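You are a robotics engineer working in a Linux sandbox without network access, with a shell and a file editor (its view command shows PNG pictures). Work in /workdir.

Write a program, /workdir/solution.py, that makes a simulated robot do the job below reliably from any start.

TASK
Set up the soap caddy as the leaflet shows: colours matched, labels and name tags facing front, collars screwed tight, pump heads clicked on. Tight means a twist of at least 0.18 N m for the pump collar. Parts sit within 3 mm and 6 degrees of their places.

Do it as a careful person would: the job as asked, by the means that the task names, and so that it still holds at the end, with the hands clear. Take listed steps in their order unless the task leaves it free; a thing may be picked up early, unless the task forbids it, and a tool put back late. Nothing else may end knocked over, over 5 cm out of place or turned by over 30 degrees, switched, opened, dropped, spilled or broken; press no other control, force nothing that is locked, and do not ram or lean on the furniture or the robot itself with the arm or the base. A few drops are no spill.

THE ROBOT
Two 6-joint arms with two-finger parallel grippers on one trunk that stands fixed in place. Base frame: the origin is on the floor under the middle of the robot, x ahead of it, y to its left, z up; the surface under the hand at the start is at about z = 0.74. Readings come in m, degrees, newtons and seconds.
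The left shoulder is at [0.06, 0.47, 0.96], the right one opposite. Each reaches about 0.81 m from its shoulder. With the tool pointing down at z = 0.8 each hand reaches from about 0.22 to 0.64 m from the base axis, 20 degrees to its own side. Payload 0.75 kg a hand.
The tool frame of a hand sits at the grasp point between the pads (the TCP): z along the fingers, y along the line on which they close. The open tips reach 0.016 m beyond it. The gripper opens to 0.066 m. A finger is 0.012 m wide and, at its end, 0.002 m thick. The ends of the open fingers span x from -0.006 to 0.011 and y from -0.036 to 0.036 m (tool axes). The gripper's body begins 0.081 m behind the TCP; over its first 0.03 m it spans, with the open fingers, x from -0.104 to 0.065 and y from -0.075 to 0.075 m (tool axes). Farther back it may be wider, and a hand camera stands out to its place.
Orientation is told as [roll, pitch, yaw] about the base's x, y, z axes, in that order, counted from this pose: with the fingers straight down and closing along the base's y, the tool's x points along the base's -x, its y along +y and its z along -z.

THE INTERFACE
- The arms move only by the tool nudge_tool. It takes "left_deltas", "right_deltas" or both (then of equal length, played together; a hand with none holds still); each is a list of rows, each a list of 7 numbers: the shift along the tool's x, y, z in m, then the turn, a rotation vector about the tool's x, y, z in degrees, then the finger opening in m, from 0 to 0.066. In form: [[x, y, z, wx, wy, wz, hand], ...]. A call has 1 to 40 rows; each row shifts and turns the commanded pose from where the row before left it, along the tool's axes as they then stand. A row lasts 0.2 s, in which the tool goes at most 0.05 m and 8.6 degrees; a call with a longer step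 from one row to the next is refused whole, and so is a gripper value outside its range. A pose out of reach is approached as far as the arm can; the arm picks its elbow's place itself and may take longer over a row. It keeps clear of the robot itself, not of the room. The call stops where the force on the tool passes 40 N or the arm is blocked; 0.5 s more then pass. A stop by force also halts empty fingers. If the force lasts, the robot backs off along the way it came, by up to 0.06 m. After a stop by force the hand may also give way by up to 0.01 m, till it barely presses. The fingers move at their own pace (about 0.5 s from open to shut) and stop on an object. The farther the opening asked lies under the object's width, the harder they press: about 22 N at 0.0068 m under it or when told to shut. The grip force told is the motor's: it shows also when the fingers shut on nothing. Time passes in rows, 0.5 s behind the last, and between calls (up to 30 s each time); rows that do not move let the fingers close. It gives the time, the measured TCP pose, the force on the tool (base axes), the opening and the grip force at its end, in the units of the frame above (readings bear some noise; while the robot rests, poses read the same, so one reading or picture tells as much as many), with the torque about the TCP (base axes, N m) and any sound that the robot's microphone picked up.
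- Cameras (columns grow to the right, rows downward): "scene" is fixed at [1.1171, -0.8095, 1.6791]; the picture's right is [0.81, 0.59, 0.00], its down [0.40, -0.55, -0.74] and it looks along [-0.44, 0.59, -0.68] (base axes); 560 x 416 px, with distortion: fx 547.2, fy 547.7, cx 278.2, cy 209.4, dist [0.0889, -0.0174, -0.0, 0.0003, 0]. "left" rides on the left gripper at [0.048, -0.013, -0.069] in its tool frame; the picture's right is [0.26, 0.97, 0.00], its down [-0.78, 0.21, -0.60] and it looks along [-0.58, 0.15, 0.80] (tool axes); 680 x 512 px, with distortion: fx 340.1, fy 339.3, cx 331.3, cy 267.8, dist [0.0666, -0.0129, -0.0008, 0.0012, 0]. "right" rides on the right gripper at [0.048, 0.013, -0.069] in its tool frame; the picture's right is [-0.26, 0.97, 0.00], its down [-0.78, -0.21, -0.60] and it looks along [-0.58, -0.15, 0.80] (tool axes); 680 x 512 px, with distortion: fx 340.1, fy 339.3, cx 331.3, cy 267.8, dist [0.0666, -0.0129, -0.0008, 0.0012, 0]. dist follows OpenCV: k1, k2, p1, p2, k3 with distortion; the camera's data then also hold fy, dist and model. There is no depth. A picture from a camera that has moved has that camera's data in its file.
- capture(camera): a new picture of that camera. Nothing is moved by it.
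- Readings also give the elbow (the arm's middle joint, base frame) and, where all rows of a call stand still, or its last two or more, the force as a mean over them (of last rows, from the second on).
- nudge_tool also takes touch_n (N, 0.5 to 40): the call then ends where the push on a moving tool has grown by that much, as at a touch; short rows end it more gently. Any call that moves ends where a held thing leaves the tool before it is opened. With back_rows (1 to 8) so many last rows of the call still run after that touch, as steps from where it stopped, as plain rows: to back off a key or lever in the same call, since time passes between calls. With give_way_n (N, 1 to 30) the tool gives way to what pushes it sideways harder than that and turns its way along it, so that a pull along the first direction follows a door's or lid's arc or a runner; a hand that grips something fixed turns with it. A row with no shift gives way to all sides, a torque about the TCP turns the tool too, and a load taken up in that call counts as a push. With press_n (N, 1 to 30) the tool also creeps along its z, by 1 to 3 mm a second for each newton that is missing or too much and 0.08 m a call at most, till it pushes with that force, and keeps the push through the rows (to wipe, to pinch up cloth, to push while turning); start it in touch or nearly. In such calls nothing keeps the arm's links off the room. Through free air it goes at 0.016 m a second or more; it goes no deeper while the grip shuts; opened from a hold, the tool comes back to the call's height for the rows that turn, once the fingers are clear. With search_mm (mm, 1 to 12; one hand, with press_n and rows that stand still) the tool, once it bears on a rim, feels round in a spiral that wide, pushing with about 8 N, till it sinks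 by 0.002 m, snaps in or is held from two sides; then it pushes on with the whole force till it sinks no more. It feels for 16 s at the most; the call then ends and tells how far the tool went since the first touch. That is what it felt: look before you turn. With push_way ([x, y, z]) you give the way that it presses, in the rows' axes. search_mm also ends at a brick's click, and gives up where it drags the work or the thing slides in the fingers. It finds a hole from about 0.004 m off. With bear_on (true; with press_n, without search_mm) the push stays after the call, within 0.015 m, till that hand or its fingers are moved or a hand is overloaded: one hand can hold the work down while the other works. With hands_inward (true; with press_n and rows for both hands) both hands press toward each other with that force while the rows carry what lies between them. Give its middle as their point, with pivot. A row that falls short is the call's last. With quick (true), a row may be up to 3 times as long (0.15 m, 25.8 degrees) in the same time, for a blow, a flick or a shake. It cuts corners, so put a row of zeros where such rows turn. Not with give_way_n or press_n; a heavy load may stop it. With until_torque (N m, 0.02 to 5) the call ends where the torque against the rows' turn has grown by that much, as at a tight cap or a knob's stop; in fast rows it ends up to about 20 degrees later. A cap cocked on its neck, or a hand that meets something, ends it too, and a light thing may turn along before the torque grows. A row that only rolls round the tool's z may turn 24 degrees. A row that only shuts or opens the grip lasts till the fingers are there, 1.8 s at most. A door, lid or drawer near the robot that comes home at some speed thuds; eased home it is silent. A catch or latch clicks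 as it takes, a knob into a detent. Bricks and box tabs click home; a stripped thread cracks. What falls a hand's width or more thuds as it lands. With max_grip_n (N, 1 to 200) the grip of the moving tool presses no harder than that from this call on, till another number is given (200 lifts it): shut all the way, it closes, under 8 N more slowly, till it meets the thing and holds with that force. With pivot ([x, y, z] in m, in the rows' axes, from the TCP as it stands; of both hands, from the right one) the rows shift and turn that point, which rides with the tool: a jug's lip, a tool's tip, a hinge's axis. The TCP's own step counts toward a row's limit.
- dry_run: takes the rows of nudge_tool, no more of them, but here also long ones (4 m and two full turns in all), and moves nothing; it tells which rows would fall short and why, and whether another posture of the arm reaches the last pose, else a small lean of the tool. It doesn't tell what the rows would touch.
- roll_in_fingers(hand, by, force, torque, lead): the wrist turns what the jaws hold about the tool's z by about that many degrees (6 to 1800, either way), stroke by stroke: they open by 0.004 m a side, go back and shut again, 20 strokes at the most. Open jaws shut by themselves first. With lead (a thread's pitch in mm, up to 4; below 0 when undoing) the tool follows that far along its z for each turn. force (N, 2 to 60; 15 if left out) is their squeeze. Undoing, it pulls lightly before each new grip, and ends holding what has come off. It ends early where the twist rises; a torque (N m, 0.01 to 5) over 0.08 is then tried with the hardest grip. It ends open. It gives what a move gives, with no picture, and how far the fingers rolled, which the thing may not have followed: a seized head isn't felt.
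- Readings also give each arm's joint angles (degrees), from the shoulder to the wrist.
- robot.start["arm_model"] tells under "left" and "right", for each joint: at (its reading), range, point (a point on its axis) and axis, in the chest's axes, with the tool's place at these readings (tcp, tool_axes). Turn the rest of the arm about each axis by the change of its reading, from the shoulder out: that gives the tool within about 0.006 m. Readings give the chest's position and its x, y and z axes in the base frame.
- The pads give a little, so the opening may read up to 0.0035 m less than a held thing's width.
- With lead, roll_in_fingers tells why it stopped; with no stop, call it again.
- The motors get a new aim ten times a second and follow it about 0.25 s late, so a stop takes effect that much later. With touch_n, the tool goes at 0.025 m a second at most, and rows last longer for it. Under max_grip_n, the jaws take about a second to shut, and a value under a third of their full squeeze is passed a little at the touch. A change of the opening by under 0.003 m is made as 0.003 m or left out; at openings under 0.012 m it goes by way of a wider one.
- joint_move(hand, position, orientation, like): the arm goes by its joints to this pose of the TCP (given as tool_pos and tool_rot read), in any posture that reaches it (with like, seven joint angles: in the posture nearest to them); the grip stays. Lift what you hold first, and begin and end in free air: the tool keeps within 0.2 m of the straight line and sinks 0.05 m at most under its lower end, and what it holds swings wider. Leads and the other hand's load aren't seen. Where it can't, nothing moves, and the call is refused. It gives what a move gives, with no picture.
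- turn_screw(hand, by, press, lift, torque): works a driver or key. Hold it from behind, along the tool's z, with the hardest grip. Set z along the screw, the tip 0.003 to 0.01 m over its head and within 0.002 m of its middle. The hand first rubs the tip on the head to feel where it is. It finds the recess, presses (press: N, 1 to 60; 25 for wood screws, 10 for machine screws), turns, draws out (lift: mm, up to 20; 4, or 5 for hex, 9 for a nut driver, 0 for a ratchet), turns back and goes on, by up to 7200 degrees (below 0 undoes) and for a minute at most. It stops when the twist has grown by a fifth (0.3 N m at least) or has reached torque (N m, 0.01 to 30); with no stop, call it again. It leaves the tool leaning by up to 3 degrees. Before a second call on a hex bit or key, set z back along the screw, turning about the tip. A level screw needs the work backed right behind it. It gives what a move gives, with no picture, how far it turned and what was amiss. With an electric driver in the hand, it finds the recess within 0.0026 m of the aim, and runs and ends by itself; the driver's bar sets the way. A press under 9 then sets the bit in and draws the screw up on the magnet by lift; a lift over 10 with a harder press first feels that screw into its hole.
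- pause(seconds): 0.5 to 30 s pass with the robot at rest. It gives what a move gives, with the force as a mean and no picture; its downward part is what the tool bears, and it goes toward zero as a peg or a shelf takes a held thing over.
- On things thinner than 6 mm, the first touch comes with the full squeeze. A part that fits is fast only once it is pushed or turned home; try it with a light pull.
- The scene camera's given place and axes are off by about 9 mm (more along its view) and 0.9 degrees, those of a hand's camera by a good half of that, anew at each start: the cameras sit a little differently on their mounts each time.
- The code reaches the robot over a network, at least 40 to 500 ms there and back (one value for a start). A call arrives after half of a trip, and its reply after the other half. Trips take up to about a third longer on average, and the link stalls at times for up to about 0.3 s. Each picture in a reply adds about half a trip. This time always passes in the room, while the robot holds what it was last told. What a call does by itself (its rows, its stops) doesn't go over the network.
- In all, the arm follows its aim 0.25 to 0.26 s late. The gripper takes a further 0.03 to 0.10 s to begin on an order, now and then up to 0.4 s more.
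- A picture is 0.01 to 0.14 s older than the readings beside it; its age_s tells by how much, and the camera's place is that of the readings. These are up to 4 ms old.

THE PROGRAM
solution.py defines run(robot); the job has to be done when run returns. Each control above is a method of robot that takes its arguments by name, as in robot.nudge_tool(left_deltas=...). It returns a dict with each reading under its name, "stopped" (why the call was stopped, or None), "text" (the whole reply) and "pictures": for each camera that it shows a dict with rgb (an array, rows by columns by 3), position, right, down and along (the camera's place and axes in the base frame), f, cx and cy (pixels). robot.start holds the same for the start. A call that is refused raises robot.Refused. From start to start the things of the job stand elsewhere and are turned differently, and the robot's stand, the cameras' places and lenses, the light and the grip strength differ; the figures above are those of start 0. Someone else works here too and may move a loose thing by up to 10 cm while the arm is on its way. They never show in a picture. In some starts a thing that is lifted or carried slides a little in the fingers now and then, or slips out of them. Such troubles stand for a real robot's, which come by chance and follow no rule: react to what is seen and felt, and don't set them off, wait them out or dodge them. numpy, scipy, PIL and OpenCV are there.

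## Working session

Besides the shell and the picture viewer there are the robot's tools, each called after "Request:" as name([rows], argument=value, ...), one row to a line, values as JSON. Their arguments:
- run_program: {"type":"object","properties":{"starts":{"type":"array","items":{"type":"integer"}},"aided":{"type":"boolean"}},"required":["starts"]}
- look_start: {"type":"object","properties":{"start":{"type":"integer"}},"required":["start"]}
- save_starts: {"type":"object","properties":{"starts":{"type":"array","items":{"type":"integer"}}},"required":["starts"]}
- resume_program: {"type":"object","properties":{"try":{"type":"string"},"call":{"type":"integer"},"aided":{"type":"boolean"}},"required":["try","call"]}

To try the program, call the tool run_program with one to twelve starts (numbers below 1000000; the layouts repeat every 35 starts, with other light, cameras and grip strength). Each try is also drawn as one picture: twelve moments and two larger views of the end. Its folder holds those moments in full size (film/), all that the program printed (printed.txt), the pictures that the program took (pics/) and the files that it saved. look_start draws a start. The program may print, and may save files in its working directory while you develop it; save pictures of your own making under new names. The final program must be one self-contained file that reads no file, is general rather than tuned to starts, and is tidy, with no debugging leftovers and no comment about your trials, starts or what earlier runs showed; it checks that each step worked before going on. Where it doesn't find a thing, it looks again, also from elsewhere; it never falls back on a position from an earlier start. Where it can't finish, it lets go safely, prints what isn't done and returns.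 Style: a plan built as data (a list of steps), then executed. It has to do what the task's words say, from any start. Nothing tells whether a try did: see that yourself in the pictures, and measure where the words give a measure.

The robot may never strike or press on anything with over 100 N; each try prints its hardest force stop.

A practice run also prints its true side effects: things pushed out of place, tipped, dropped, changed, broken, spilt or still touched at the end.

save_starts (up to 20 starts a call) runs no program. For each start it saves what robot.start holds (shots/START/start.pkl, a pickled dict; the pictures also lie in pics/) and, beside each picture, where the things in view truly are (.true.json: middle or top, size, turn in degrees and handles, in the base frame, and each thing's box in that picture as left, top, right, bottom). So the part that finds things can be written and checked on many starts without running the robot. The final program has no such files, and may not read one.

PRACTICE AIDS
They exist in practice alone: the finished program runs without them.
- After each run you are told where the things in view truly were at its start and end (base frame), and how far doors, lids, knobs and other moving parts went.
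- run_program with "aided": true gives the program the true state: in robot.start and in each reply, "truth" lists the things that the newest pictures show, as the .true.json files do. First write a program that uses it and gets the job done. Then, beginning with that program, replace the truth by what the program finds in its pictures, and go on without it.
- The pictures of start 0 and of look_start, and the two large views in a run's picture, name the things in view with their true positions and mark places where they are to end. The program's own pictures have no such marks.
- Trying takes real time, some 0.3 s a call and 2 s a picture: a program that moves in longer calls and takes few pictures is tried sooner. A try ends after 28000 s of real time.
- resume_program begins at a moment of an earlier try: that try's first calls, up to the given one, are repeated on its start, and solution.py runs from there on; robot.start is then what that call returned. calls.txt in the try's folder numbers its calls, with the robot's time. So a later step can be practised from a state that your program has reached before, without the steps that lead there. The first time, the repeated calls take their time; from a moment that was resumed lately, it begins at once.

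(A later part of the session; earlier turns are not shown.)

```bash
cd /workdir && cat dev/e_parts.py dev/f_arm.py
```

```text
# ---------------------------------------------------------------------- the kit

COLOURS = ("teal", "orange", "purple")
TONES = {"teal": unit([0, -1, 0.1]), "orange": unit([0, 0.8, -0.6]), "purple": unit([0, 0.3, 0.95]),
         "caddy": unit([0, 0.75, -0.65]), "tray": unit([0, 0.75, -0.65]), "head": -BRIGHT}
PITCH, POCKET_X, POCKET_HALF, SLOT_X, CADDY_TOP = 72.0, -10.0, 25.4, 35.1, 34.0
TRAY_HALF, TRAY_FLOOR, BOTTLE_TOP = (150.0, 135.0), 4.0, 119.0
FIXTURES = [("tray", upright(50, y, 0), ((0.3, 0.3, 0.05), 0.05)) for y in (-290, 290)] + [
    ("leaflet", np.eye(4), ((2, 2, 0.05), (0.05, 0.05, 0.5))),
    ("rack", upright(-62, 290, 0), ((0.5, 0.5, 0.05), (0.05, 0.05, 0.2))),
    *[("pump", upright(-62, 290 + y, 8), ((1.5, 1.5, 0.2), (1, 1, 0))) for y in (-PITCH, 0, PITCH)]]
LOOSE_PARTS = [("caddy", None), *itertools.product(("bottle", "tag", "clip"), COLOURS),
               *itertools.product(("head", "collar", "holder"), [None] * 3)]


def kit_shapes():
    slab = box(-45.2, 45.2, -112.2, 112.2, 0, CADDY_TOP)
    holes = [ring for y in (-PITCH, 0, PITCH) for ring in (
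        rounded(POCKET_HALF, POCKET_HALF, 6.1, CADDY_TOP, POCKET_X, y),
        box(SLOT_X - 2.2, SLOT_X + 2.2, y - 22.3, y + 22.3, 0, CADDY_TOP)[1])]
    label = np.array([(25, 16.8, 92.3), (25, -16.8, 92.3), (25, -16.8, 44.8), (25, 16.8, 44.8)])
    nozzle = [circle(radius, x)[:, [2, 0, 1]] + [0, 0, z] for radius, x, z in ((5.3, 8, 16.9), (3.05, 39.5, 14.2))]
    prong = np.array([(5.3, 10.9), (-8.4, 10.9), (-11.3, 9.8), (-7.3, 7.15), (6.5, 7.15)])
    corner = np.array([(11.6, 6), (5.3, 10.9), (6.5, 7.15)])
    sheet = [np.array([(x, 210.3, z), (x - 2, 210.3, z), (x - 2, -210.3, z), (x, -210.3, z)])
             for x, z in ((-99.5, 4.4), (-251.3, 265.1))]
    return {
        "caddy": Shape([slab], [(slab[1], 1)] + [(ring, -1) for ring in holes]),
        "tray": Shape([[rounded(*TRAY_HALF, 11.8, z) for z in (0, 9.8)]]),
        "rack": Shape([box(-17.1, 17.1, -112.2, 112.2, 114.4, 118.4)], creases=True),
        "holder": Shape([box(-4, 4, -24, 24, 0, 12)]),
        "leaflet": Shape([sheet]),
        "bottle": Shape([[rounded(25, 25, 9.5, 0), rounded(25, 25, 9.5, 97.9), circle(13, 105)],
                         turned((11.7, 103), (11.7, BOTTLE_TOP))], [(circle(9.6, BOTTLE_TOP), -1), (label, 1)]),
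        "tag": Shape([box(-2, 2, -22, 22, 0, 36)], creases=True),
        "pump": Shape([turned((12.1, 111.5), (12.1, 113.1)), turned((6.6, 113.1), (6.6, 128.5)),
                       turned((3.9, 128.5), (3.9, 142), (3.1, 143)), turned((2, 70), (8, 83.4), (8, 111.5)),
                       turned((2, 0), (2, 70))], [(circle(12.1, 113.1), 0)]),
        "collar": Shape([turned((15.8, 0), (15.8, 14.8), (15.1, 16))], [(circle(6.5, 16), 0), (circle(15.1, 16), 0)]),
        "head": Shape([turned((11.8, 0), (11.8, 16)), turned((13, 16), (13, 18.9), (11, 21)), nozzle]),
        "clip": Shape([prism(piece[::way] * [1, way], 0, 12) for piece in (prong, corner) for way in (1, -1)]
                      + [prism([(11.6, 6), (6.5, 7.15), (6.5, -7.15), (11.6, -6)], 0, 12),
                         box(10.6, 24.7, -3.6, 3.6, 0, 12)]),
    }


SHAPES = kit_shapes()


def block(half_x, half_y, low, high, radius=0.0, x=0.0, y=0.0, slope=0.0):
    """An upright block with rounded sides, as its frame, its half sizes and the sides' radius."""
    return (pose((x, y, 0), about("y", slope)) @ upright(0, 0, (low + high) / 2),
            np.array([half_x, half_y, (high - low) / 2]), radius)


def rod(radius, low, high):
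    return block(radius, radius, low, high, radius)


BULK = {
    "caddy": [block(45.2, 112.2, 0, CADDY_TOP)],
    "tray": [block(150, 135, -20, TRAY_FLOOR)] + [rim for way in (1, -1) for rim in (
        block(2, 135, 0, 10, x=148 * way), block(150, 2, 0, 10, y=133 * way))],
    "holder": [block(6, 26, 0, 12)],
    "rack": [block(17.1, 112.2, 0, 118.4)],
    "leaflet": [block(5, 213, 0, 309, x=-98, slope=-30.2)],
    "bottle": [block(25, 25, 0, 101, 6), rod(12, 101, BOTTLE_TOP)],
    "tag": [block(2.1, 22, 0, 36)],
    "pump": [rod(2, 0, 70), rod(8, 70, 111.5), rod(12.1, 111.5, 113.1), rod(6.6, 113.1, 128.5), rod(3.9, 128.5, 143)],
    "collar": [rod(15.8, 0, 16)],
    "head": [rod(13, 0, 21), block(15, 4.5, 11, 21, x=25)],
    "clip": [block(11.5, 10.9, 0, 12), block(7, 3.6, 0, 12, x=17.7)],
}


# ---------------------------------------------------------------------- moving a soft arm

class Trouble(Exception):
    """A step did not go as it should."""


def between(start, end, share):
    return shifted(start, share * step_between(start, end))


def straight(poses, pace):
    """Poses along straight lines from the first pose through the others, about pace millimetres apart."""
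    path = []
    for start, end in zip(poses, poses[1:]):
        step = step_between(start, end)
        count = int(max(size(step[:3]), 200 * size(step[3:])) / pace) + 1
        path += [between(start, end, (k + 1) / count) for k in range(count)]


class Arm:
    """One arm. Its joints trail their aims by an amount that depends on the way they last moved, so
    every aim is set ahead by that lag, and the lag is learnt from the readings."""

    LAG = np.radians([[0.1, 0.65, 0.55, 0.12, 0.25, 0.12], [-0.1, -0.35, 0.1, -0.12, -0.1, -0.12]])
    STIFFNESS = np.array([80.0, 220.0, 200.0, 50.0, 50.0, 10.0]) * 1000

    def __init__(self, robot, belief, stand, side):
        self.robot, self.side, self.other, self.held, self.hold = robot, side, None, None, None
        self.reply, self.joints = robot.start, read_joints(side, robot.start)
        self.aim, self.ways, self.learnt = self.joints, np.zeros(6, int), np.zeros((2, 6))
        self.opening, self.width = OPEN, 1000 * robot.start[side + "_gripper_width"]
        self.shoulder = Body(belief, stand, shoulder_of(side), spread(6, 0.5))
        self.linkage = Linkage(belief, self.shoulder, self.joints)
        self.tool = Body(belief, self.linkage, np.eye(4), spread(1, 0.3), fingers(self.width))
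        self.palm = Body(belief, self.tool, np.eye(4), np.zeros((0, 0)), PALM)
        view = View(robot.start["pictures"][side])
        stated = inverse(read_tool(side, robot.start)) @ view.stated
        self.camera = Body(belief, self.tool, fit_mount(view, stated, self.width)[0], spread(0.2, 0.06))

    @property
    def frame(self):
        return self.tool.frame

    @property
    def berth(self):
        """How far the arm should keep from things on its way: the farther, the less sure its own place is."""
        return 12 + 1.5 * self.tool.doubt_against(None)

    def solve(self, tools):
        """The joint readings at which the tool truly has these poses, and what they cost."""
        true, span = joints_for(inverse(self.shoulder.frame) @ tools @ inverse(self.tool.local))
        joints = true
        for _ in range(2):
            joints = joints + true - self.linkage.true_joints(joints)
        return joints, strain(joints, span)

    def balls(self, joints, opening=None):
        """Balls that cover the arm and what it holds, for rows of joint angles."""
        frames = [self.shoulder.frame @ frame for frame in chain(self.linkage.true_joints(joints))]
        hand = hand_balls(self.width if opening is None else opening)
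        if self.held and opening is None:
            skin = skin_of(self.held.kind, self.held.local)
            hand = np.vstack([hand, np.c_[skin, np.full(len(skin), 2.0)]])
        parts = [(frames[1], [(x, 0, 0, 58) for x in (180, 240, 300)]),
                 (frames[2], [(x, 0, 0, 42) for x in range(60, 301, 30)]), (frames[6] @ self.tool.local, hand)]
        return np.concatenate([np.concatenate([
            np.array(balls)[:, :3] @ frame[:, :3, :3].transpose(0, 2, 1) + frame[:, None, :3, 3],
            np.tile(np.array(balls)[:, 3:], (len(joints), 1, 1))], -1) for frame, balls in parts], 1)

    def lag(self, joints, ways):
        """How far each joint rests from its aim after moving down (way 0) or up (way 1)."""
        frames = chain(joints)
        heading = frames[0][:3, 0]
        load = heading @ (0.006 * frames[2] + 0.0105 * frames[4] + 0.004 * frames[6])[:3, 3]
        lag = self.LAG + self.learnt
        lag[:, 1] += np.radians([0.16, 0.1]) * load
        return lag[ways, np.arange(6)]

    def learn(self, miss, gain):
        miss = np.clip(miss, -0.012, 0.012)
        self.learnt[self.ways, np.arange(6)] += gain * miss
        self.learnt[1 - self.ways, np.arange(6)] += 0.4 * gain * miss
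        self.learnt = np.clip(self.learnt, -0.02, 0.02)

    def note(self, reply):
        for arm in (self, self.other):
            arm.reply, arm.width = reply, 1000 * reply[arm.side + "_gripper_width"]
            arm.tool.shape = fingers(arm.width)
            arm.joints = read_joints(arm.side, reply)
            arm.linkage.moved_to(arm.joints)

    def check(self, may_stop=False):
        """Raise if the last call lost what is held, or ended early when it should not."""
        cut_short = self.reply["stopped"] or "out of reach" in self.reply["text"]
        if cut_short:
            self.aim = self.joints
        if self.held and not self.opening and self.width < 0.4 * self.hold.width:
            raise Trouble(f"the {self.held} slipped out of the fingers")
        if cut_short and not may_stop:
            raise Trouble(f"the {self.side} arm was held up: {self.reply['stopped'] or 'out of reach'}")
        return not cut_short

    def send(self, aims, still=0, **options):
        """Play aims of the joints as rows of the tool; False if a stop that was asked for came."""
        rows, last = [], chain(self.aim)[6]
        for aim in aims:
            target = chain(aim)[6]
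            step = step_between(np.eye(4), inverse(last) @ target)
            count = int(max(size(step[:3]) / 48, np.degrees(size(step[3:])) / 8.4)) + 1
            start = last
            for k in range(count):
                now = between(start, target, (k + 1) / count)
                step = step_between(np.eye(4), inverse(last) @ now)
                rows.append(np.r_[step[:3] / 1000, np.degrees(step[3:]), self.opening / 1000].tolist())
                last = now
        rows += [[0.0] * 6 + [self.opening / 1000]] * still
        self.aim = aims[-1] if aims else self.aim
        for first in range(0, len(rows), 40):
            self.note(self.robot.nudge_tool(**{self.side + "_deltas": rows[first:first + 40]}, **options))
            if not self.check(may_stop="until_torque" in options):
                return False
        return True

    def follow(self, path, exact=True, free=True, start=None, **options):
        """Move through joint angles. If exact, a joint that reverses first takes up its play.
        free: nothing is touched, so that what is missed at the end is lag."""
        aims, last, moved = [], self.joints if start is None else start, np.zeros(6, bool)
        self.asked = path[-1]
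        for joints in path:
            if (joints < LIMITS[0]).any() or (joints > LIMITS[1]).any() or np.abs(joints - last).max() > 0.5:
                raise Trouble(f"the {self.side} arm cannot go that way")
            moving = np.abs(joints - last) > np.radians(0.01)
            ways = np.where(moving, joints > last, self.ways).astype(int)
            lag = self.lag(joints, ways)
            if exact and (ways != self.ways)[:3].any():
                aims.append(last - lag)
            aims.append(joints - lag)
            last, self.ways, moved = np.where(moving, joints, last), ways, moved | moving
        arrived = self.send(aims, still=int(exact), **options)
        if arrived and free:
            self.learn((self.joints - path[-1]) * moved, 0.6)
        return arrived

    def miss(self, target, point):
        """The step that would bring the tool to a pose, about a point of the tool."""
        return step_between(self.frame @ pose(point), target @ pose(point))

    def line(self, *targets, pace=20.0, **options):
        """Move the tool along straight lines, by about pace millimetres a row."""
        return self.follow(list(self.solve(straight([self.frame, *targets], pace))[0]), **options)

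    def reach(self, target, within, point=FINGERTIP):
        """Go straight to a pose nearby, and correct what is missed."""
        for _ in range(3):
            self.line(target, pace=6)
            if size(self.miss(target, point)[:3]) < within:
                return

    def glide(self, *targets, pace=2.0):
        """Go on slowly in touch with something: from the pose last asked for, not from the one reached."""
        start = self.shoulder.frame @ chain(self.linkage.true_joints(self.asked))[6] @ self.tool.local
        self.follow(list(self.solve(straight([start, *targets], pace))[0]), free=False, start=self.asked)

    def grip(self, opening, **options):
        self.opening = float(opening)
        self.send([], still=1, **options)

    def aim_at(self, aim):
        """Give the joints an absolute aim nearby: it is met more exactly than the end of a row."""
        if np.abs(aim - self.joints).max() > 0.35:
            raise Trouble(f"the {self.side} arm is far from where it should be")
        tool, sign = shoulder_of(self.side) @ chain(aim)[6], SIGN[self.side]
        try:
            reply = self.robot.joint_move(
                hand=self.side, position=(tool[:3, 3] / 1000).tolist(),
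                orientation=Rotation.from_matrix(tool[:3, :3] @ TOOL_DOWN).as_euler("xyz", degrees=True).tolist(),
                like=np.insert(np.degrees(aim) * [sign, 1, 1, sign, 1, sign], 2, 0).tolist())
        except self.robot.Refused:
            self.send([aim], still=1)
        else:
            self.aim = aim
            self.note(reply)
            self.check()

    def relax(self):
        """Aim at where the arm is, so that it presses on nothing."""
        self.aim_at(self.joints - self.lag(self.joints, np.zeros(6, int)) / 2
                    - self.lag(self.joints, np.ones(6, int)) / 2)

    def twist(self):
        """The torque against a clockwise turn about the vertical, from the last joint: it has the least friction."""
        axis = read_tool(self.side, self.reply)[:3, 2]
        return self.reply[self.side + "_moment"] @ axis / axis[2]

    def give(self, joints, force, point):
        """How far the joints yield when a point of the tool pushes with a force (world axes)."""
        frames = chain(joints)
        force = self.shoulder.frame[:3, :3].T @ force
        return jacobian(frames).T @ np.r_[force, np.cross(frames[6][:3, :3] @ point, force)] / self.STIFFNESS

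    def press(self, target, force=np.zeros(3), point=FINGERTIP):
        """Go on to a pose, so as to push there with a force."""
        joints = self.solve(target)[0]
        self.aim_at(joints - self.lag(joints, self.ways) + self.give(joints, force, point))

    def shove(self, target, point):
        """Go straight to a pose against friction, pushing the harder along the way the more the tool trails."""
        start, way, force = self.frame, self.miss(target, point)[:3], 7.0
        count = int(size(way) / 10) + 1
        self.ways = (self.solve(target)[0] > self.joints).astype(int)
        for k in range(1, count + 5):
            goal = between(start, target, min(k / count, 1))
            joints, last = self.solve(goal)[0], self.aim
            aim = joints - self.lag(joints, self.ways) + self.give(joints, force * unit(way), point)
            self.send([last + share * (aim - last) for share in (0.33, 0.67, 1)], still=1)
            behind = self.miss(goal, point)[:3] @ unit(way)
            if k >= count and behind < 2:
                return
            force = np.clip(force + 0.5 * behind, 0, 20)
```

```bash
cd /workdir && cat dev/g_room.py dev/h_cell.py dev/i_find.py
```

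```text
# ---------------------------------------------------------------------- keeping clear of things

SURROUNDINGS = [block(900, 900, -100, 0), block(900, 200, 0, 90, y=645), block(900, 200, 0, 90, y=-645),
                block(200, 900, 0, 90, x=450), block(200, 900, 0, 90, x=-360)]
RAISE_HAND = np.radians([0, -1, 0, 0, 1, 0])


def skin_of(kind, frame, spacing=14.0):
    """Points all over the bulk of a thing."""
    points = []
    for centre, half, radius in BULK[kind]:
        grid = np.stack(np.meshgrid(*[np.linspace(-h, h, int(2 * h / spacing) + 2) for h in half]), -1).reshape(-1, 3)
        grid = grid[(np.abs(grid) > half - 1e-6).any(1)]
        core = np.clip(grid[:, :2], radius - half[:2], half[:2] - radius)
        grid[:, :2] = core + radius * unit(grid[:, :2] - core)
        points.append(carry(frame @ centre, grid))
    return np.vstack(points)


class Room:
    """The table and the things on it as blocks, and balls that stand for an arm. A lost thing may be anywhere."""

    def __init__(self, things, balls=np.zeros((0, 4))):
        blocks = SURROUNDINGS + [(thing.frame @ centre, half, radius) for thing in things if not thing.lost
                                 for centre, half, radius in BULK[thing.kind]]
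        heights = [thing.shape.start[:, 2].max() for thing in things if thing.lost and thing.kind != "holder"]
        blocks += [block(900, 900, 0, max(heights) + TRAY_FLOOR)] if heights else []
        self.blocks = [(inverse(frame), half, radius) for frame, half, radius in blocks]
        self.middles = np.array([frame[:3, 3] for frame, _, _ in blocks])
        self.extents = np.array([np.abs(frame[:3, :3]) @ half for frame, half, _ in blocks])
        self.balls = balls

    def gaps(self, balls, enough=30.0):
        """How far each set of balls (..., ball, 4) keeps from everything; no more is told than enough."""
        flat = balls.reshape(-1, 4)
        gaps = np.full(len(flat), enough)
        low, high = (flat[:, :3] - flat[:, 3:] - enough).T.copy(), (flat[:, :3] + flat[:, 3:] + enough).T.copy()
        for (back, half, radius), middle, extent in zip(self.blocks, self.middles, self.extents):
            near = np.flatnonzero(low[2] < middle[2] + extent[2])
            for axis in (1, 0):
                near = near[(low[axis, near] < (middle + extent)[axis]) & (high[axis, near] > (middle - extent)[axis])]
            if len(near):
                beyond = np.abs(carry(back, flat[near, :3])) - half
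                side = beyond[:, :2] + radius
                side = np.hypot(*np.maximum(side, 0).T) + np.minimum(side.max(1), 0) - radius
                gap = np.hypot(np.maximum(side, 0), np.maximum(beyond[:, 2], 0))
                gap += np.minimum(np.maximum(side, beyond[:, 2]), 0)
                gaps[near] = np.minimum(gaps[near], gap - flat[near, 3])
        if len(self.balls):
            apart = cdist(flat[:, :3], self.balls[:, :3]) - self.balls[:, 3]
            gaps = np.minimum(gaps, apart.min(1) - flat[:, 3])
        return gaps.reshape(balls.shape[:-1]).min(-1)


def eased(waypoints, pace=1.0):
    """Joint angles, row by row, along straight legs that start and end gently."""
    rows = []
    for start, end in zip(waypoints, waypoints[1:]):
        tools = chain(start + np.linspace(0, 1, 9)[:, None] * (end - start))[6]
        length = np.linalg.norm(np.diff(tools[:, :3, 3], axis=0), axis=1).sum()
        count = int(max(length / 28, np.degrees(np.abs(end - start)).max() / 6.5) / pace) + 2
        share = np.arange(1, count + 1) / count
        rows += list(start + (share - 0.1 * np.sin(2 * np.pi * share))[:, None] * (end - start))
    return np.array(rows)


def route(arm, room, end):
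    """Joint angles that lead an arm, with what it holds, clear of the room to other angles; or None."""
    start = arm.joints
    needed = min(arm.berth, room.gaps(arm.balls(np.array([start, end])), arm.berth + 2).min() - 1.5)
    lifts = sorted(itertools.product((0, 5, 10, 18, 28), repeat=2), key=sum)
    ways = [[start + a * RAISE_HAND] * (a > 0) + [end + b * RAISE_HAND] * (b > 0) for a, b in lifts]
    chance = np.random.default_rng(0)
    for _ in range(60):
        middle = (start + end) / 2 + 15 * RAISE_HAND + np.radians([15, 15, 15, 25, 20, 0]) * chance.normal(size=6)
        ways.append([start + chance.uniform(0, 12) * RAISE_HAND, middle, end + chance.uniform(0, 12) * RAISE_HAND])
    for vias in ways:
        if all((via > LIMITS[0] + 0.1).all() and (via < LIMITS[1] - 0.1).all() for via in vias):
            if all(room.gaps(arm.balls(eased([start, *vias, end], pace)), max(needed, 0) + 1).min() > needed
                   for pace in (2.0, 0.3)):
                return list(eased([start, *vias, end]))
    return None


# ---------------------------------------------------------------------- the table and what is on it

PARKED = joints_for(pose((330, 0, 110), TOOL_DOWN))[0]


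class Thing(Body):
    """A part of the kit. It is lost while its place is not known."""

    def __init__(self, belief, kind, local, doubt, colour=None):
        super().__init__(belief, None, local, doubt, SHAPES[kind], TONES.get(colour or kind))
        self.kind, self.colour, self.lost, self.snapped = kind, colour, False, False

    def __str__(self):
        return f"{self.colour} {self.kind}" if self.colour else self.kind


def flat(shift, turn):
    """The doubt of something that stands on a level surface."""
    return spread((shift, shift, 0.05), (0.05, 0.05, turn))


class Cell:
    """The robot, the kit, and looking at the kit."""

    def __init__(self, robot, kit):
        """kit: the pose of the world's frame in the robot's base frame, roughly."""
        self.robot, self.belief = robot, Belief()
        self.stand = Body(self.belief, None, inverse(kit), spread(0, 0))
        self.stand.loosen(spread((14, 14, 3), (0.2, 0.2, 0.9)), kit[:3, 3])
        self.arms = {side: Arm(robot, self.belief, self.stand, side) for side in SIGN}
        for side, arm in self.arms.items():
            arm.other = self.arms["left" if side == "right" else "right"]
        self.things = [Thing(self.belief, kind, frame, spread(*doubt)) for kind, frame, doubt in FIXTURES]
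        for kind, colour in LOOSE_PARTS:
            self.things.append(Thing(self.belief, kind, np.eye(4), spread(0, 0), colour))
            self.things[-1].lost = True

    def all(self, kind, colour=None):
        return [thing for thing in self.things if thing.kind == kind and colour in (None, thing.colour)]

    def ground(self, x, y):
        """The height of the surface at a spot."""
        return TRAY_FLOOR * any((np.abs(carry(inverse(tray.frame), (x, y, 0))[:2]) < TRAY_HALF).all()
                                for tray in self.all("tray"))

    def shot(self, arm):
        view = View(self.robot.capture(camera=arm.side)["pictures"][arm.side])
        return Shot(view, arm.camera, [(arm.tool, 1.0), (arm.other.tool, 2.0), (arm.other.palm, 4.0)], self.things)

    def fit(self, shot, things):
        """Fit things to a picture, first those whose places are well known, then the others one by one.
        Returns how well each that should show there matches."""
        doubts = {thing: thing.doubt_against(thing.parent) for thing in things
                  if thing.kind != "holder" and not thing.lost and shot.may_show(thing) and len(shot.outline(thing)) >= 12}
        known = [thing for thing in doubts if doubts[thing] < 1.3]
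        matches = self.fit_together(shot, known, 0.6 if known and known[0].doubt_against(shot.camera) > 6 else 0.45)
        for thing in sorted(doubts, key=doubts.get):
            if thing not in matches and (doubts[thing] < 3 or shot.share_shown(thing) > 0.55):
                matches.update(self.fit_together(shot, [thing], 0.45 if doubts[thing] < 3 else 0.65))
        return matches

    def fit_together(self, shot, things, least):
        kept, matches = self.belief.keep(), {}
        while things:
            matches.update(settle(self.belief, shot, things))
            worst = min(matches[thing] for thing in things)
            if worst > least:
                break
            self.belief.restore(kept)
            things = [thing for thing in things if matches[thing] > min(least, worst + 0.15)]
        return matches

    def look(self, arm, things=None):
        self.last_shot = self.shot(arm)
        return self.fit(self.last_shot, self.things if things is None else things)

    def room(self, arm=None, without=(), later=()):
        """What is in an arm's way: the things, and the other arm where it is and will later be."""
        things = [thing for thing in self.things if thing not in without
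                  and not any(thing.rides_on(each.tool) for each in self.arms.values())]
        if arm is None:
            return Room(things)
        balls = arm.other.balls(np.array([arm.other.joints, *later])).reshape(-1, 4)
        return Room(things, balls[balls[:, 3] > 7] + [0, 0, 0, 8])

    def travel(self, arm, joints, later=()):
        """Take an arm to joint angles by a clear route. The other arm makes way if it stands in that
        route, or where the arm will be later."""
        room = self.room(arm)
        is_free = Room([], room.balls).gaps(arm.balls(np.array([joints, *later]))).min() > 0
        path = route(arm, room, joints) if is_free else None
        if path is None:
            self.park(arm.other)
            path = route(arm, self.room(arm), joints)
        if path is None:
            raise Trouble(f"no clear route for the {arm.side} arm")
        arm.follow(path, exact=False)

    def park(self, arm):
        path = route(arm, self.room(arm), PARKED)
        if path is None:
            raise Trouble(f"the {arm.side} arm cannot get out of the way")
        arm.follow(path, exact=False)

    def viewpoint(self, arm, point, distance, rise, across=(), later=(), spare=15.0):
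        """Joint angles from which an arm's camera sees a point, as near as may be to a distance and an
        angle of rise, and square to the lines in across; None if there are none. spare: how near the
        point the line of sight may pass through things."""
        grid = np.array(list(itertools.product(distance * np.array([0.8, 1, 1.25, 1.6]), range(10, 90, 11),
                                               range(0, 360, 20), range(0, 360, 45))))
        far, up, around, roll = grid.T
        axes = Rotation.from_euler("ZYZ", np.c_[around, -90 - up, roll], degrees=True).as_matrix() @ about("x", -8)
        back = np.c_[np.cos(np.radians(around)), np.sin(np.radians(around)), np.tan(np.radians(up))]
        cameras = np.tile(np.eye(4), (len(grid), 1, 1))
        cameras[:, :3, :3], cameras[:, :3, 3] = axes, point + far[:, None] * unit(back)
        joints, costs = arm.solve(cameras @ inverse(arm.camera.local))
        costs += 6 * np.log(far / distance) ** 2 + ((up - rise) / 20) ** 2 + 0.15 * ((joints - arm.joints) ** 2).sum(1)
        costs += 5 * sum((unit(back) @ unit(line)) ** 2 for line in across)
        order = np.argsort(costs)[:np.isfinite(costs).sum()]
        room, screens = self.room(arm, later=later), self.room(arm, [thing for thing in self.things if thing.lost], later)
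        for batch in np.array_split(order, len(order) // 60 + 1) if len(order) else ():
            sight = point + np.linspace(spare, far[batch] - 20, 20).T[..., None] * unit(back[batch])[:, None]
            clear = (room.gaps(arm.balls(joints[batch]), 100.0) > arm.berth + 1) & \
                (screens.gaps(np.concatenate([sight, np.zeros(sight.shape[:2] + (1,))], -1)) > 0)
            if clear.any():
                return joints[batch[clear.argmax()]]
        return None


# ---------------------------------------------------------------------- finding things

TABLE_HEIGHT = 740.0
SCANNED_YAWS = {"caddy": range(-60, 61, 6), "bottle": range(-45, 45, 15), "tag": range(-90, 90, 15),
                "clip": range(0, 360, 15), "head": range(0, 360, 15), "collar": [0]}
LOOKOUTS = [(50, -290), (50, 290), (30, 0)] + [(x, y) for x in (180, -40) for y in (-400, -140, 140, 400)]
Print = namedtuple("Print", "x half_width heights plain_heights contrast faces")
PRINTED = {"bottle": Print(25.0, 12, (49, 88), (40, 96), 0.22, 4), "tag": Print(2.0, 15, (26, 28), (21, 33), 0.12, 2)}


def square(half, pitch):
    """Points on a level grid about the origin."""
    line = np.arange(pitch / 2 - half, half, pitch)
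    return np.stack(np.meshgrid(line, line, [0.0]), -1).reshape(-1, 3)


def scan(shot, body, centre, offsets, yaws, blur=2.0):
    """Try an upright body at offsets from a centre. Returns the best share of its outline on edges, and the pose."""
    best = (0.0, None)
    for yaw in yaws:
        outline = shot.whole_outline(body, upright(*centre, yaw), max(body.shape.radius / 8, 4))
        if len(outline) > 5:
            pixels = shot.view.project(outline.seen + (offsets @ shot.camera.frame[:3, :3])[:, None])
            scores = outline.scores(pixels, blur) / len(outline)
            if scores.max() > best[0]:
                best = (scores.max(), upright(*(centre + offsets[scores.argmax()]), yaw))
    return best


def find_kit(picture):
    """The pose of the kit in the robot's base frame, from its two trays in the scene's picture; or None."""
    belief, view = Belief(), View(picture)
    shot = Shot(view, Body(belief, None, view.stated, spread(6, 0.6)))
    shape = Shape([[carry(frame, ring) for ring in SHAPES["tray"].solids[0]] for kind, frame, _ in FIXTURES[:2]])
    trays = Body(belief, None, np.eye(4), flat(40, 3), shape, TONES["tray"])
    trays.local = scan(shot, trays, np.array([520, 0, TABLE_HEIGHT]), square(260, 6.5), range(-15, 16, 3))[1]
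    adjust(belief, shot, [trays], (4, 3, 2, 1.4, 1))
    return trays.frame if shot.outline(trays).match() > 0.4 else None


def print_contrast(shot, thing, frame):
    """How much brighter the front face is where its print belongs than where it is plain; 0 if not in view."""
    x, half, *strips, _, _ = PRINTED[thing.kind]
    frame = inverse(shot.camera.frame) @ frame
    points = carry(frame, [[(x, y, z) for y in np.linspace(-half, half, 15) for z in heights] for heights in strips])
    pixels = shot.view.project(points)
    clear = (shot.view.shows(pixels) & unscreened(points.reshape(-1, 3), shot.screens(thing)).reshape(2, -1)).all(0)
    if clear.mean() < 0.5 or unit(points[0, 0]) @ frame[:3, 0] > -0.2:
        return 0.0
    return np.subtract(*sample(shot.view.tones, pixels)[:, clear, 0].mean(1))


class Finder(Cell):
    """Finding where things stand."""

    @property
    def missing(self):
        return [thing for thing in self.things if thing.lost and thing.kind != "holder"]

    def find_lost(self, near=None):
        """Search the table, from a spot on if one is given, till nothing is missing."""
        spots = LOOKOUTS if near is None else [near] + sorted(LOOKOUTS, key=lambda spot: size(spot - near))
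        for spot in spots:
            if self.missing:
                self.survey(spot)
        if self.missing:
            raise Trouble("not found: " + ", ".join(map(str, self.missing)))

    def survey(self, spot):
        """Look at a spot of the table from several sides, and seek the lost things in these pictures."""
        point, shots = np.r_[spot, 15.0], []
        arm = min(self.arms.values(), key=lambda arm: size(arm.shoulder.frame[:3, 3] - point) + 1e3 * bool(arm.held))
        try:
            for distance, rise, across in ((330, 70, []), (260, 55, [(0, 1, 0)]), (260, 60, [(1, 0, 0)])):
                joints = self.viewpoint(arm, point, distance, rise, across, spare=140)
                if joints is not None:
                    self.travel(arm, joints)
                    self.look(arm)
                    shots.append(self.last_shot.frozen())
            absent = set()
            for thing in self.missing:
                if str(thing) not in absent and not self.seek(thing, point, shots):
                    absent.add(str(thing))
            dbg_survey(self, shots)
        finally:
            if shots:
                self.belief.drop_from(shots[0].camera)

    def seek(self, thing, point, shots):
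        """Scan pictures for a thing about a point, and test the likeliest poses in all of them."""
        room = self.room(without=self.missing + self.all("tray") + self.all("holder"))
        kept, best = self.belief.keep(), (0.6, None)
        for shot in shots:
            hits = []
            for centre in point + square(180, 90):
                centre[2], offsets = self.ground(*centre[:2]), square(45, 3)
                offsets = offsets[room.gaps(np.c_[centre + offsets + 12 * UP, np.full(len(offsets), 8)][:, None]) > 0]
                if len(offsets) and (centre - shot.camera.frame[:3, 3]) @ shot.camera.frame[:3, 2] > 120:
                    hits.append(scan(shot, thing, centre, offsets, SCANNED_YAWS[thing.kind]))
            for score, frame in sorted(hits, key=lambda hit: -hit[0])[:4]:
                if score > 0.2:
                    match = self.test(thing, frame, shots)
                    print('      hit', thing, round(score, 2), round(match, 2), thing.frame[:3, 3], round(yaw_of(thing.frame)))
                    if match > best[0]:
                        best = (match, self.belief.keep())
                    self.belief.restore(kept)
            if best[0] > 0.75:
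                break
        if best[1]:
            self.belief.restore(best[1])
            thing.loosen(flat(1.5, 2))
            if thing.kind in PRINTED:
                self.face_front(thing, shots)
        return not thing.lost

    def test(self, thing, frame, shots):
        """Put a thing at a pose, fit it to the pictures that show it, and tell how well they bear it out."""
        frame[2, 3] = self.ground(*frame[:2, 3])
        thing.put(None, frame, flat(3, 6))
        thing.lost = False
        shots = [shot for shot in shots if shot.may_show(thing) and shot.share_shown(thing) > 0.5]
        for shot in shots:
            self.fit_together(shot, [thing], 0.0)
        outlines = [shot.outline(thing) for shot in shots]
        return sum(outline.match() * len(outline) for outline in outlines) / (sum(map(len, outlines)) + 8)

    def face_front(self, thing, shots):
        """Of a thing's like faces, make that one its front which has the print."""
        mark = PRINTED[thing.kind]
        frames = [thing.local @ upright(0, 0, 0, 360 * k / mark.faces) for k in range(mark.faces)]
        contrasts = [max(print_contrast(shot, thing, frame) for shot in shots) for frame in frames]
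        print('      print', thing, np.array(contrasts))
        if max(contrasts) > contrasts[0] + mark.contrast:
            thing.local = frames[np.argmax(contrasts)]
```

```bash
cd /workdir && cat dev/j_holds.py dev/m_job.py
```

```text
# ---------------------------------------------------------------------- choosing an arm and a hold

ALL_ROUND = range(0, 360, 15)
GRIPS = {
    "caddy": [((POCKET_X, y + aside, CADDY_TOP), ALL_ROUND, 0.0, 19, 0) for y in (-PITCH, 0, PITCH)
              for aside in (-7, 0, 7)],
    "tag": [((0, 0, 30), (0, 180), 44.0, 4, 0), ((0, 0, 30), (90, 270), 4.2, 4, 0)],
    "bottle": [((0, 0, 112.5), ALL_ROUND, 23.4, 3, 0)],
    "pump": [((0, 0, 122), ALL_ROUND, 13.2, 4, 0)],
    "collar": [((0, 0, 9), ALL_ROUND, 31.0, 4, 0)],
    "clip": [((0, 0, 8), (0, 180), 21.8, 3, 0), ((-1.5, 0, 8), (32, 135, 148, 160, 200, 212, 225, 328), 25.5, 4, 3)],
    "head": [((0, 0, 9), [a + b for a in (0, 180) for b in range(-45, 46, 15)], 23.6, 4, 0)],
}
HOVER, RELAY_COST = 35.0, 2.0
STROKE_STEP, STROKE_OPENING = 5, 42.0
Hold = namedtuple("Hold", "tool point width opening cost")
Leg = namedtuple("Leg", "arm hold site cost")


class Site(namedtuple("Site", "base seat way")):
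    """A thing's pose on a base (or in the world), and the straight way by which it leaves, in its own axes."""

    @property
    def frame(self):
        return self.base.frame @ self.seat if self.base else self.seat


def holds_of(kind):
    """The ways to hold a kind of thing. GRIPS gives, in the thing's frame, the point between the pads, the
    azimuths toward which the hand may lean, the width, and how far behind the fingers' tips the point is."""
    holds = []
    for point, azimuths, width, depth, cost in GRIPS[kind]:
        for azimuth, lean, camera_up in itertools.product(azimuths, range(0, 73, 6), (False, True)):
            axes = leaning(lean, azimuth, camera_up)
            holds.append(Hold(pose(point - axes @ (FINGERTIP - depth * UP), axes), np.array(point), width,
                              min(width + 18, 60) if width else 0, cost + (lean / 60) ** 2))
    return holds


HOLDS = {kind: holds_of(kind) for kind in GRIPS}


def hold_costs(arm, room, holds, sites, checked=True):
    """What it costs an arm to have a thing at each site with each hold; endless where it can't."""
    stops = np.array([[site.frame, site.frame @ pose(site.way), raised(site.frame, HOVER)] for site in sites])
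    joints, costs = arm.solve(stops[:, None] @ np.array([hold.tool for hold in holds])[:, None])
    twist = np.ptp(joints, axis=2).max(-1)
    costs = np.where(twist < 1.2, costs.max(-1) + 0.5 * twist ** 2, np.inf) + [hold.cost for hold in holds]
    openings = np.array([hold.opening for hold in holds])
    for opening in set(openings) if checked else ():
        pairs = np.argwhere(np.isfinite(costs) & (openings == opening))
        for batch in np.array_split(pairs, len(pairs) // 500 + 1) if len(pairs) else ():
            gaps = room.gaps(arm.balls(joints[tuple(batch.T)][:, :2].reshape(-1, 6), opening), enough=1.0)
            costs[tuple(batch[gaps.reshape(-1, 2).min(1) < 0].T)] = np.inf
    return costs


def usable(holds, costs, most):
    """The holds that can be used and their costs; of those that differ in azimuth alone, the cheapest few."""
    counts, picks = Counter(), []
    for k in np.argsort(costs)[:np.isfinite(costs).sum()]:
        sort = (holds[k].width, *holds[k].tool[2, :3].round(2))
        counts[sort] += 1
        picks += [k] * (counts[sort] <= most)
    return [holds[k] for k in picks], costs[picks]


def best_legs(choices, room, sites, checked=True):
    """For each site the cheapest leg, out of choices of an arm, its holds and what they cost elsewhere."""
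    legs = [Leg(None, None, site, np.inf) for site in sites]
    for arm, holds, elsewhere in choices:
        if holds:
            for k, costs in enumerate(hold_costs(arm, room, holds, sites, checked) + elsewhere):
                if costs.min() < legs[k].cost:
                    legs[k] = Leg(arm, holds[costs.argmin()], sites[k], costs.min())
    return legs


def plan_carry(arms, room, holds, source, goals, rests):
    """The first leg of the best way from the source to one of the goals, directly or by one of the rests
    where the thing can be put down and taken anew. Its cost is endless if there is no way."""
    fetch = [(arm, holds, hold_costs(arm, room, holds, [source])[0]) for arm in arms]
    direct = best_legs([(arm, *usable(holds, costs, 24)) for arm, _, costs in fetch], room, goals)
    best = min(direct, key=lambda leg: leg.cost)
    if best.cost < RELAY_COST + 2:
        return best
    fetch = [(arm, *usable(holds, costs, 2)) for arm, _, costs in fetch]
    bring = [(arm, *usable(holds, hold_costs(arm, room, holds, goals[:1])[0], 2)) for arm in arms]
    rests = rests()
    hopes = [sum(leg.cost for leg in legs) + RELAY_COST
             for legs in zip(best_legs(fetch, room, rests, False), best_legs(bring, room, rests, False))] if rests else []
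    order = [k for k in np.argsort(hopes) if np.isfinite(hopes[k])]
    while order and hopes[order[0]] < best.cost - 0.3:
        sites, order = [rests[k] for k in order[:60]], order[60:]
        for first, second in zip(best_legs(fetch, room, sites), best_legs(bring, room, sites)):
            if first.cost + second.cost + RELAY_COST < best.cost:
                best = first._replace(cost=first.cost + second.cost + RELAY_COST)
    return best


def free_spots(room, trays, kind, middle):
    """Sites on the table and on the trays, about a line between the arms, where a thing stands free."""
    frames = []
    for x, y in itertools.product(range(-80, 181, 20), middle + np.arange(-200, 201, 20)):
        on_tray = any((np.abs(carry(inverse(tray.frame), (x, y, 0))[:2]) < (150, 135)).all() for tray in trays)
        frames.append(upright(x, y, TRAY_FLOOR * on_tray))
    reach = np.linalg.norm(SHAPES[kind].start[:, :2], axis=1).max()
    skin = np.vstack([circle(radius, z)[::2] for radius in (reach, reach / 2, 0)
                      for z in np.arange(9, SHAPES[kind].start[:, 2].max() + 25, 14)])
    gaps = room.gaps(np.array([np.c_[carry(frame, skin), np.full(len(skin), 8.5)] for frame in frames]))
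    return [Site(None, frame @ upright(0, 0, 0, yaw), 25 * UP) for frame, gap in zip(frames, gaps) if gap > 0
            for yaw in range(0, 360, 30)]


def plan_stroke(arms, room, centre):
    """The arm and the tool poses, STROKE_STEP apart, for the longest easy clockwise turn of a collar."""
    best, count = (0, None, None), 360 // STROKE_STEP
    for arm, lean, camera_up in itertools.product(arms, range(0, 61, 6), (False, True)):
        tools = np.array([pose(centre + 8 * UP - axes @ (FINGERTIP - 4 * UP), axes) for axes in (
            leaning(lean, -STROKE_STEP * k, camera_up) for k in range(count))])
        joints, costs = arm.solve(tools)
        costs = np.maximum(costs, arm.solve(raised(tools, HOVER))[1])
        able = np.isfinite(costs)
        if able.any():
            costs[able] += np.where(room.gaps(arm.balls(joints[able], STROKE_OPENING), enough=2.0) > 0, 0, np.inf)
        costs[np.abs(joints - np.roll(joints, 1, axis=0)).max(1) > 0.3] = np.inf
        for first in np.flatnonzero(np.isfinite(costs)):
            span = (first + np.arange(count // 2 + 1)) % count
            span = span[np.isfinite(costs[span].cumsum())]
            worth = (len(span) - 1) / (1 + 0.5 * costs[span].mean() + (lean / 60) ** 2)
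            if worth > best[0]:
                best = (worth, arm, pose(-centre) @ tools[span])
    return best[1:]


# ---------------------------------------------------------------------- the job

ROUND_PARTS = ("pump", "collar")


class Job(Hands):
    """Where each part belongs, and getting it there."""

    @property
    def caddy(self):
        return self.all("caddy")[0]

    def places(self, kind, colour):
        """The sites at which a part of a kind is in its place at the station of a colour."""
        fit = FITS[kind]
        base, y = (self.caddy, PITCH * (COLOURS.index(colour) - 1)) if fit.base == "caddy" else (self.all("bottle", colour)[0], 0)
        return [Site(base, pose((0, y, 0)) @ upright(*fit.seat, yaw), (fit.entry + 12) * fit.way)
                for yaw in (range(0, 360, 30) if kind in ROUND_PARTS else [0])]

    def occupant(self, kind, colour):
        place = self.places(kind, colour)[0].frame[:3, 3]
        return next((thing for thing in self.all(kind) if not thing.lost and size(thing.frame[:3, 3] - place) < 12), None)

    def rests(self, thing, room):
        """Where a thing can be put down on its way: in the empty places of its kind, or on free ground."""
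        sites = [site for colour in COLOURS if thing.kind in ("tag", "bottle", "pump", "clip")
                 and not self.occupant(thing.kind, colour) for site in self.places(thing.kind, colour)]
        if thing.kind not in ("tag", "pump"):
            sites += free_spots(room, self.all("tray"), thing.kind, self.stand.frame[1, 3])
        return sites

    def first_leg(self, thing, goals):
        room = self.room(without=[thing])
        source = Site(None, thing.frame, FITS[thing.kind].lift * UP)
        return plan_carry(self.arms.values(), room, HOLDS[thing.kind], source, goals, lambda: self.rests(thing, room))

    def deposit(self, arm, site):
        """Leave the held thing at a site."""
        thing = arm.held
        if site.base is None:
            return self.set_down(arm, site)
        self.insert(arm, site.base, site.seat)
        self.let_go(arm)
        self.caddy.loosen(flat(0.3, 0.2))
        thing.put(site.base, site.seat.copy(), flat(0.3, 0.5) if thing.kind != "pump" else spread((1, 1, 0.2), (0.7, 0.7, 0)))
        if thing.kind in ("clip", "head"):
            thing.loosen(flat(1.5 if thing.kind == "clip" else 0, 4))
        self.sighted(arm, thing)
        print('   seated', rel(thing, site.base, site.seat), err(self, thing), self.robot.calls, yaws(self, arm))

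    def fetch(self, thing, goals):
        """Take a thing, by way of rests if need be, in a hold that reaches one of the goals. Returns the leg."""
        for _ in range(3):
            leg = self.first_leg(thing, goals)
            if leg.arm is None:
                break
            print('==', thing, desc(leg, thing), leg.site.frame[:3, 3])
            self.take(thing, leg)
            if any(leg.site is goal for goal in goals):
                return leg
            self.deposit(leg.arm, leg.site)
        raise Trouble(f"the {thing} cannot be brought to its place")

    def shift_caddy(self, target):
        for _ in range(5):
            miss = step_between(self.caddy.frame, target)
            print('   caddy miss', mm(miss))
            if size(miss[:2]) + 100 * abs(miss[5]) < 9:
                return
            self.drag(self.caddy, target)
```

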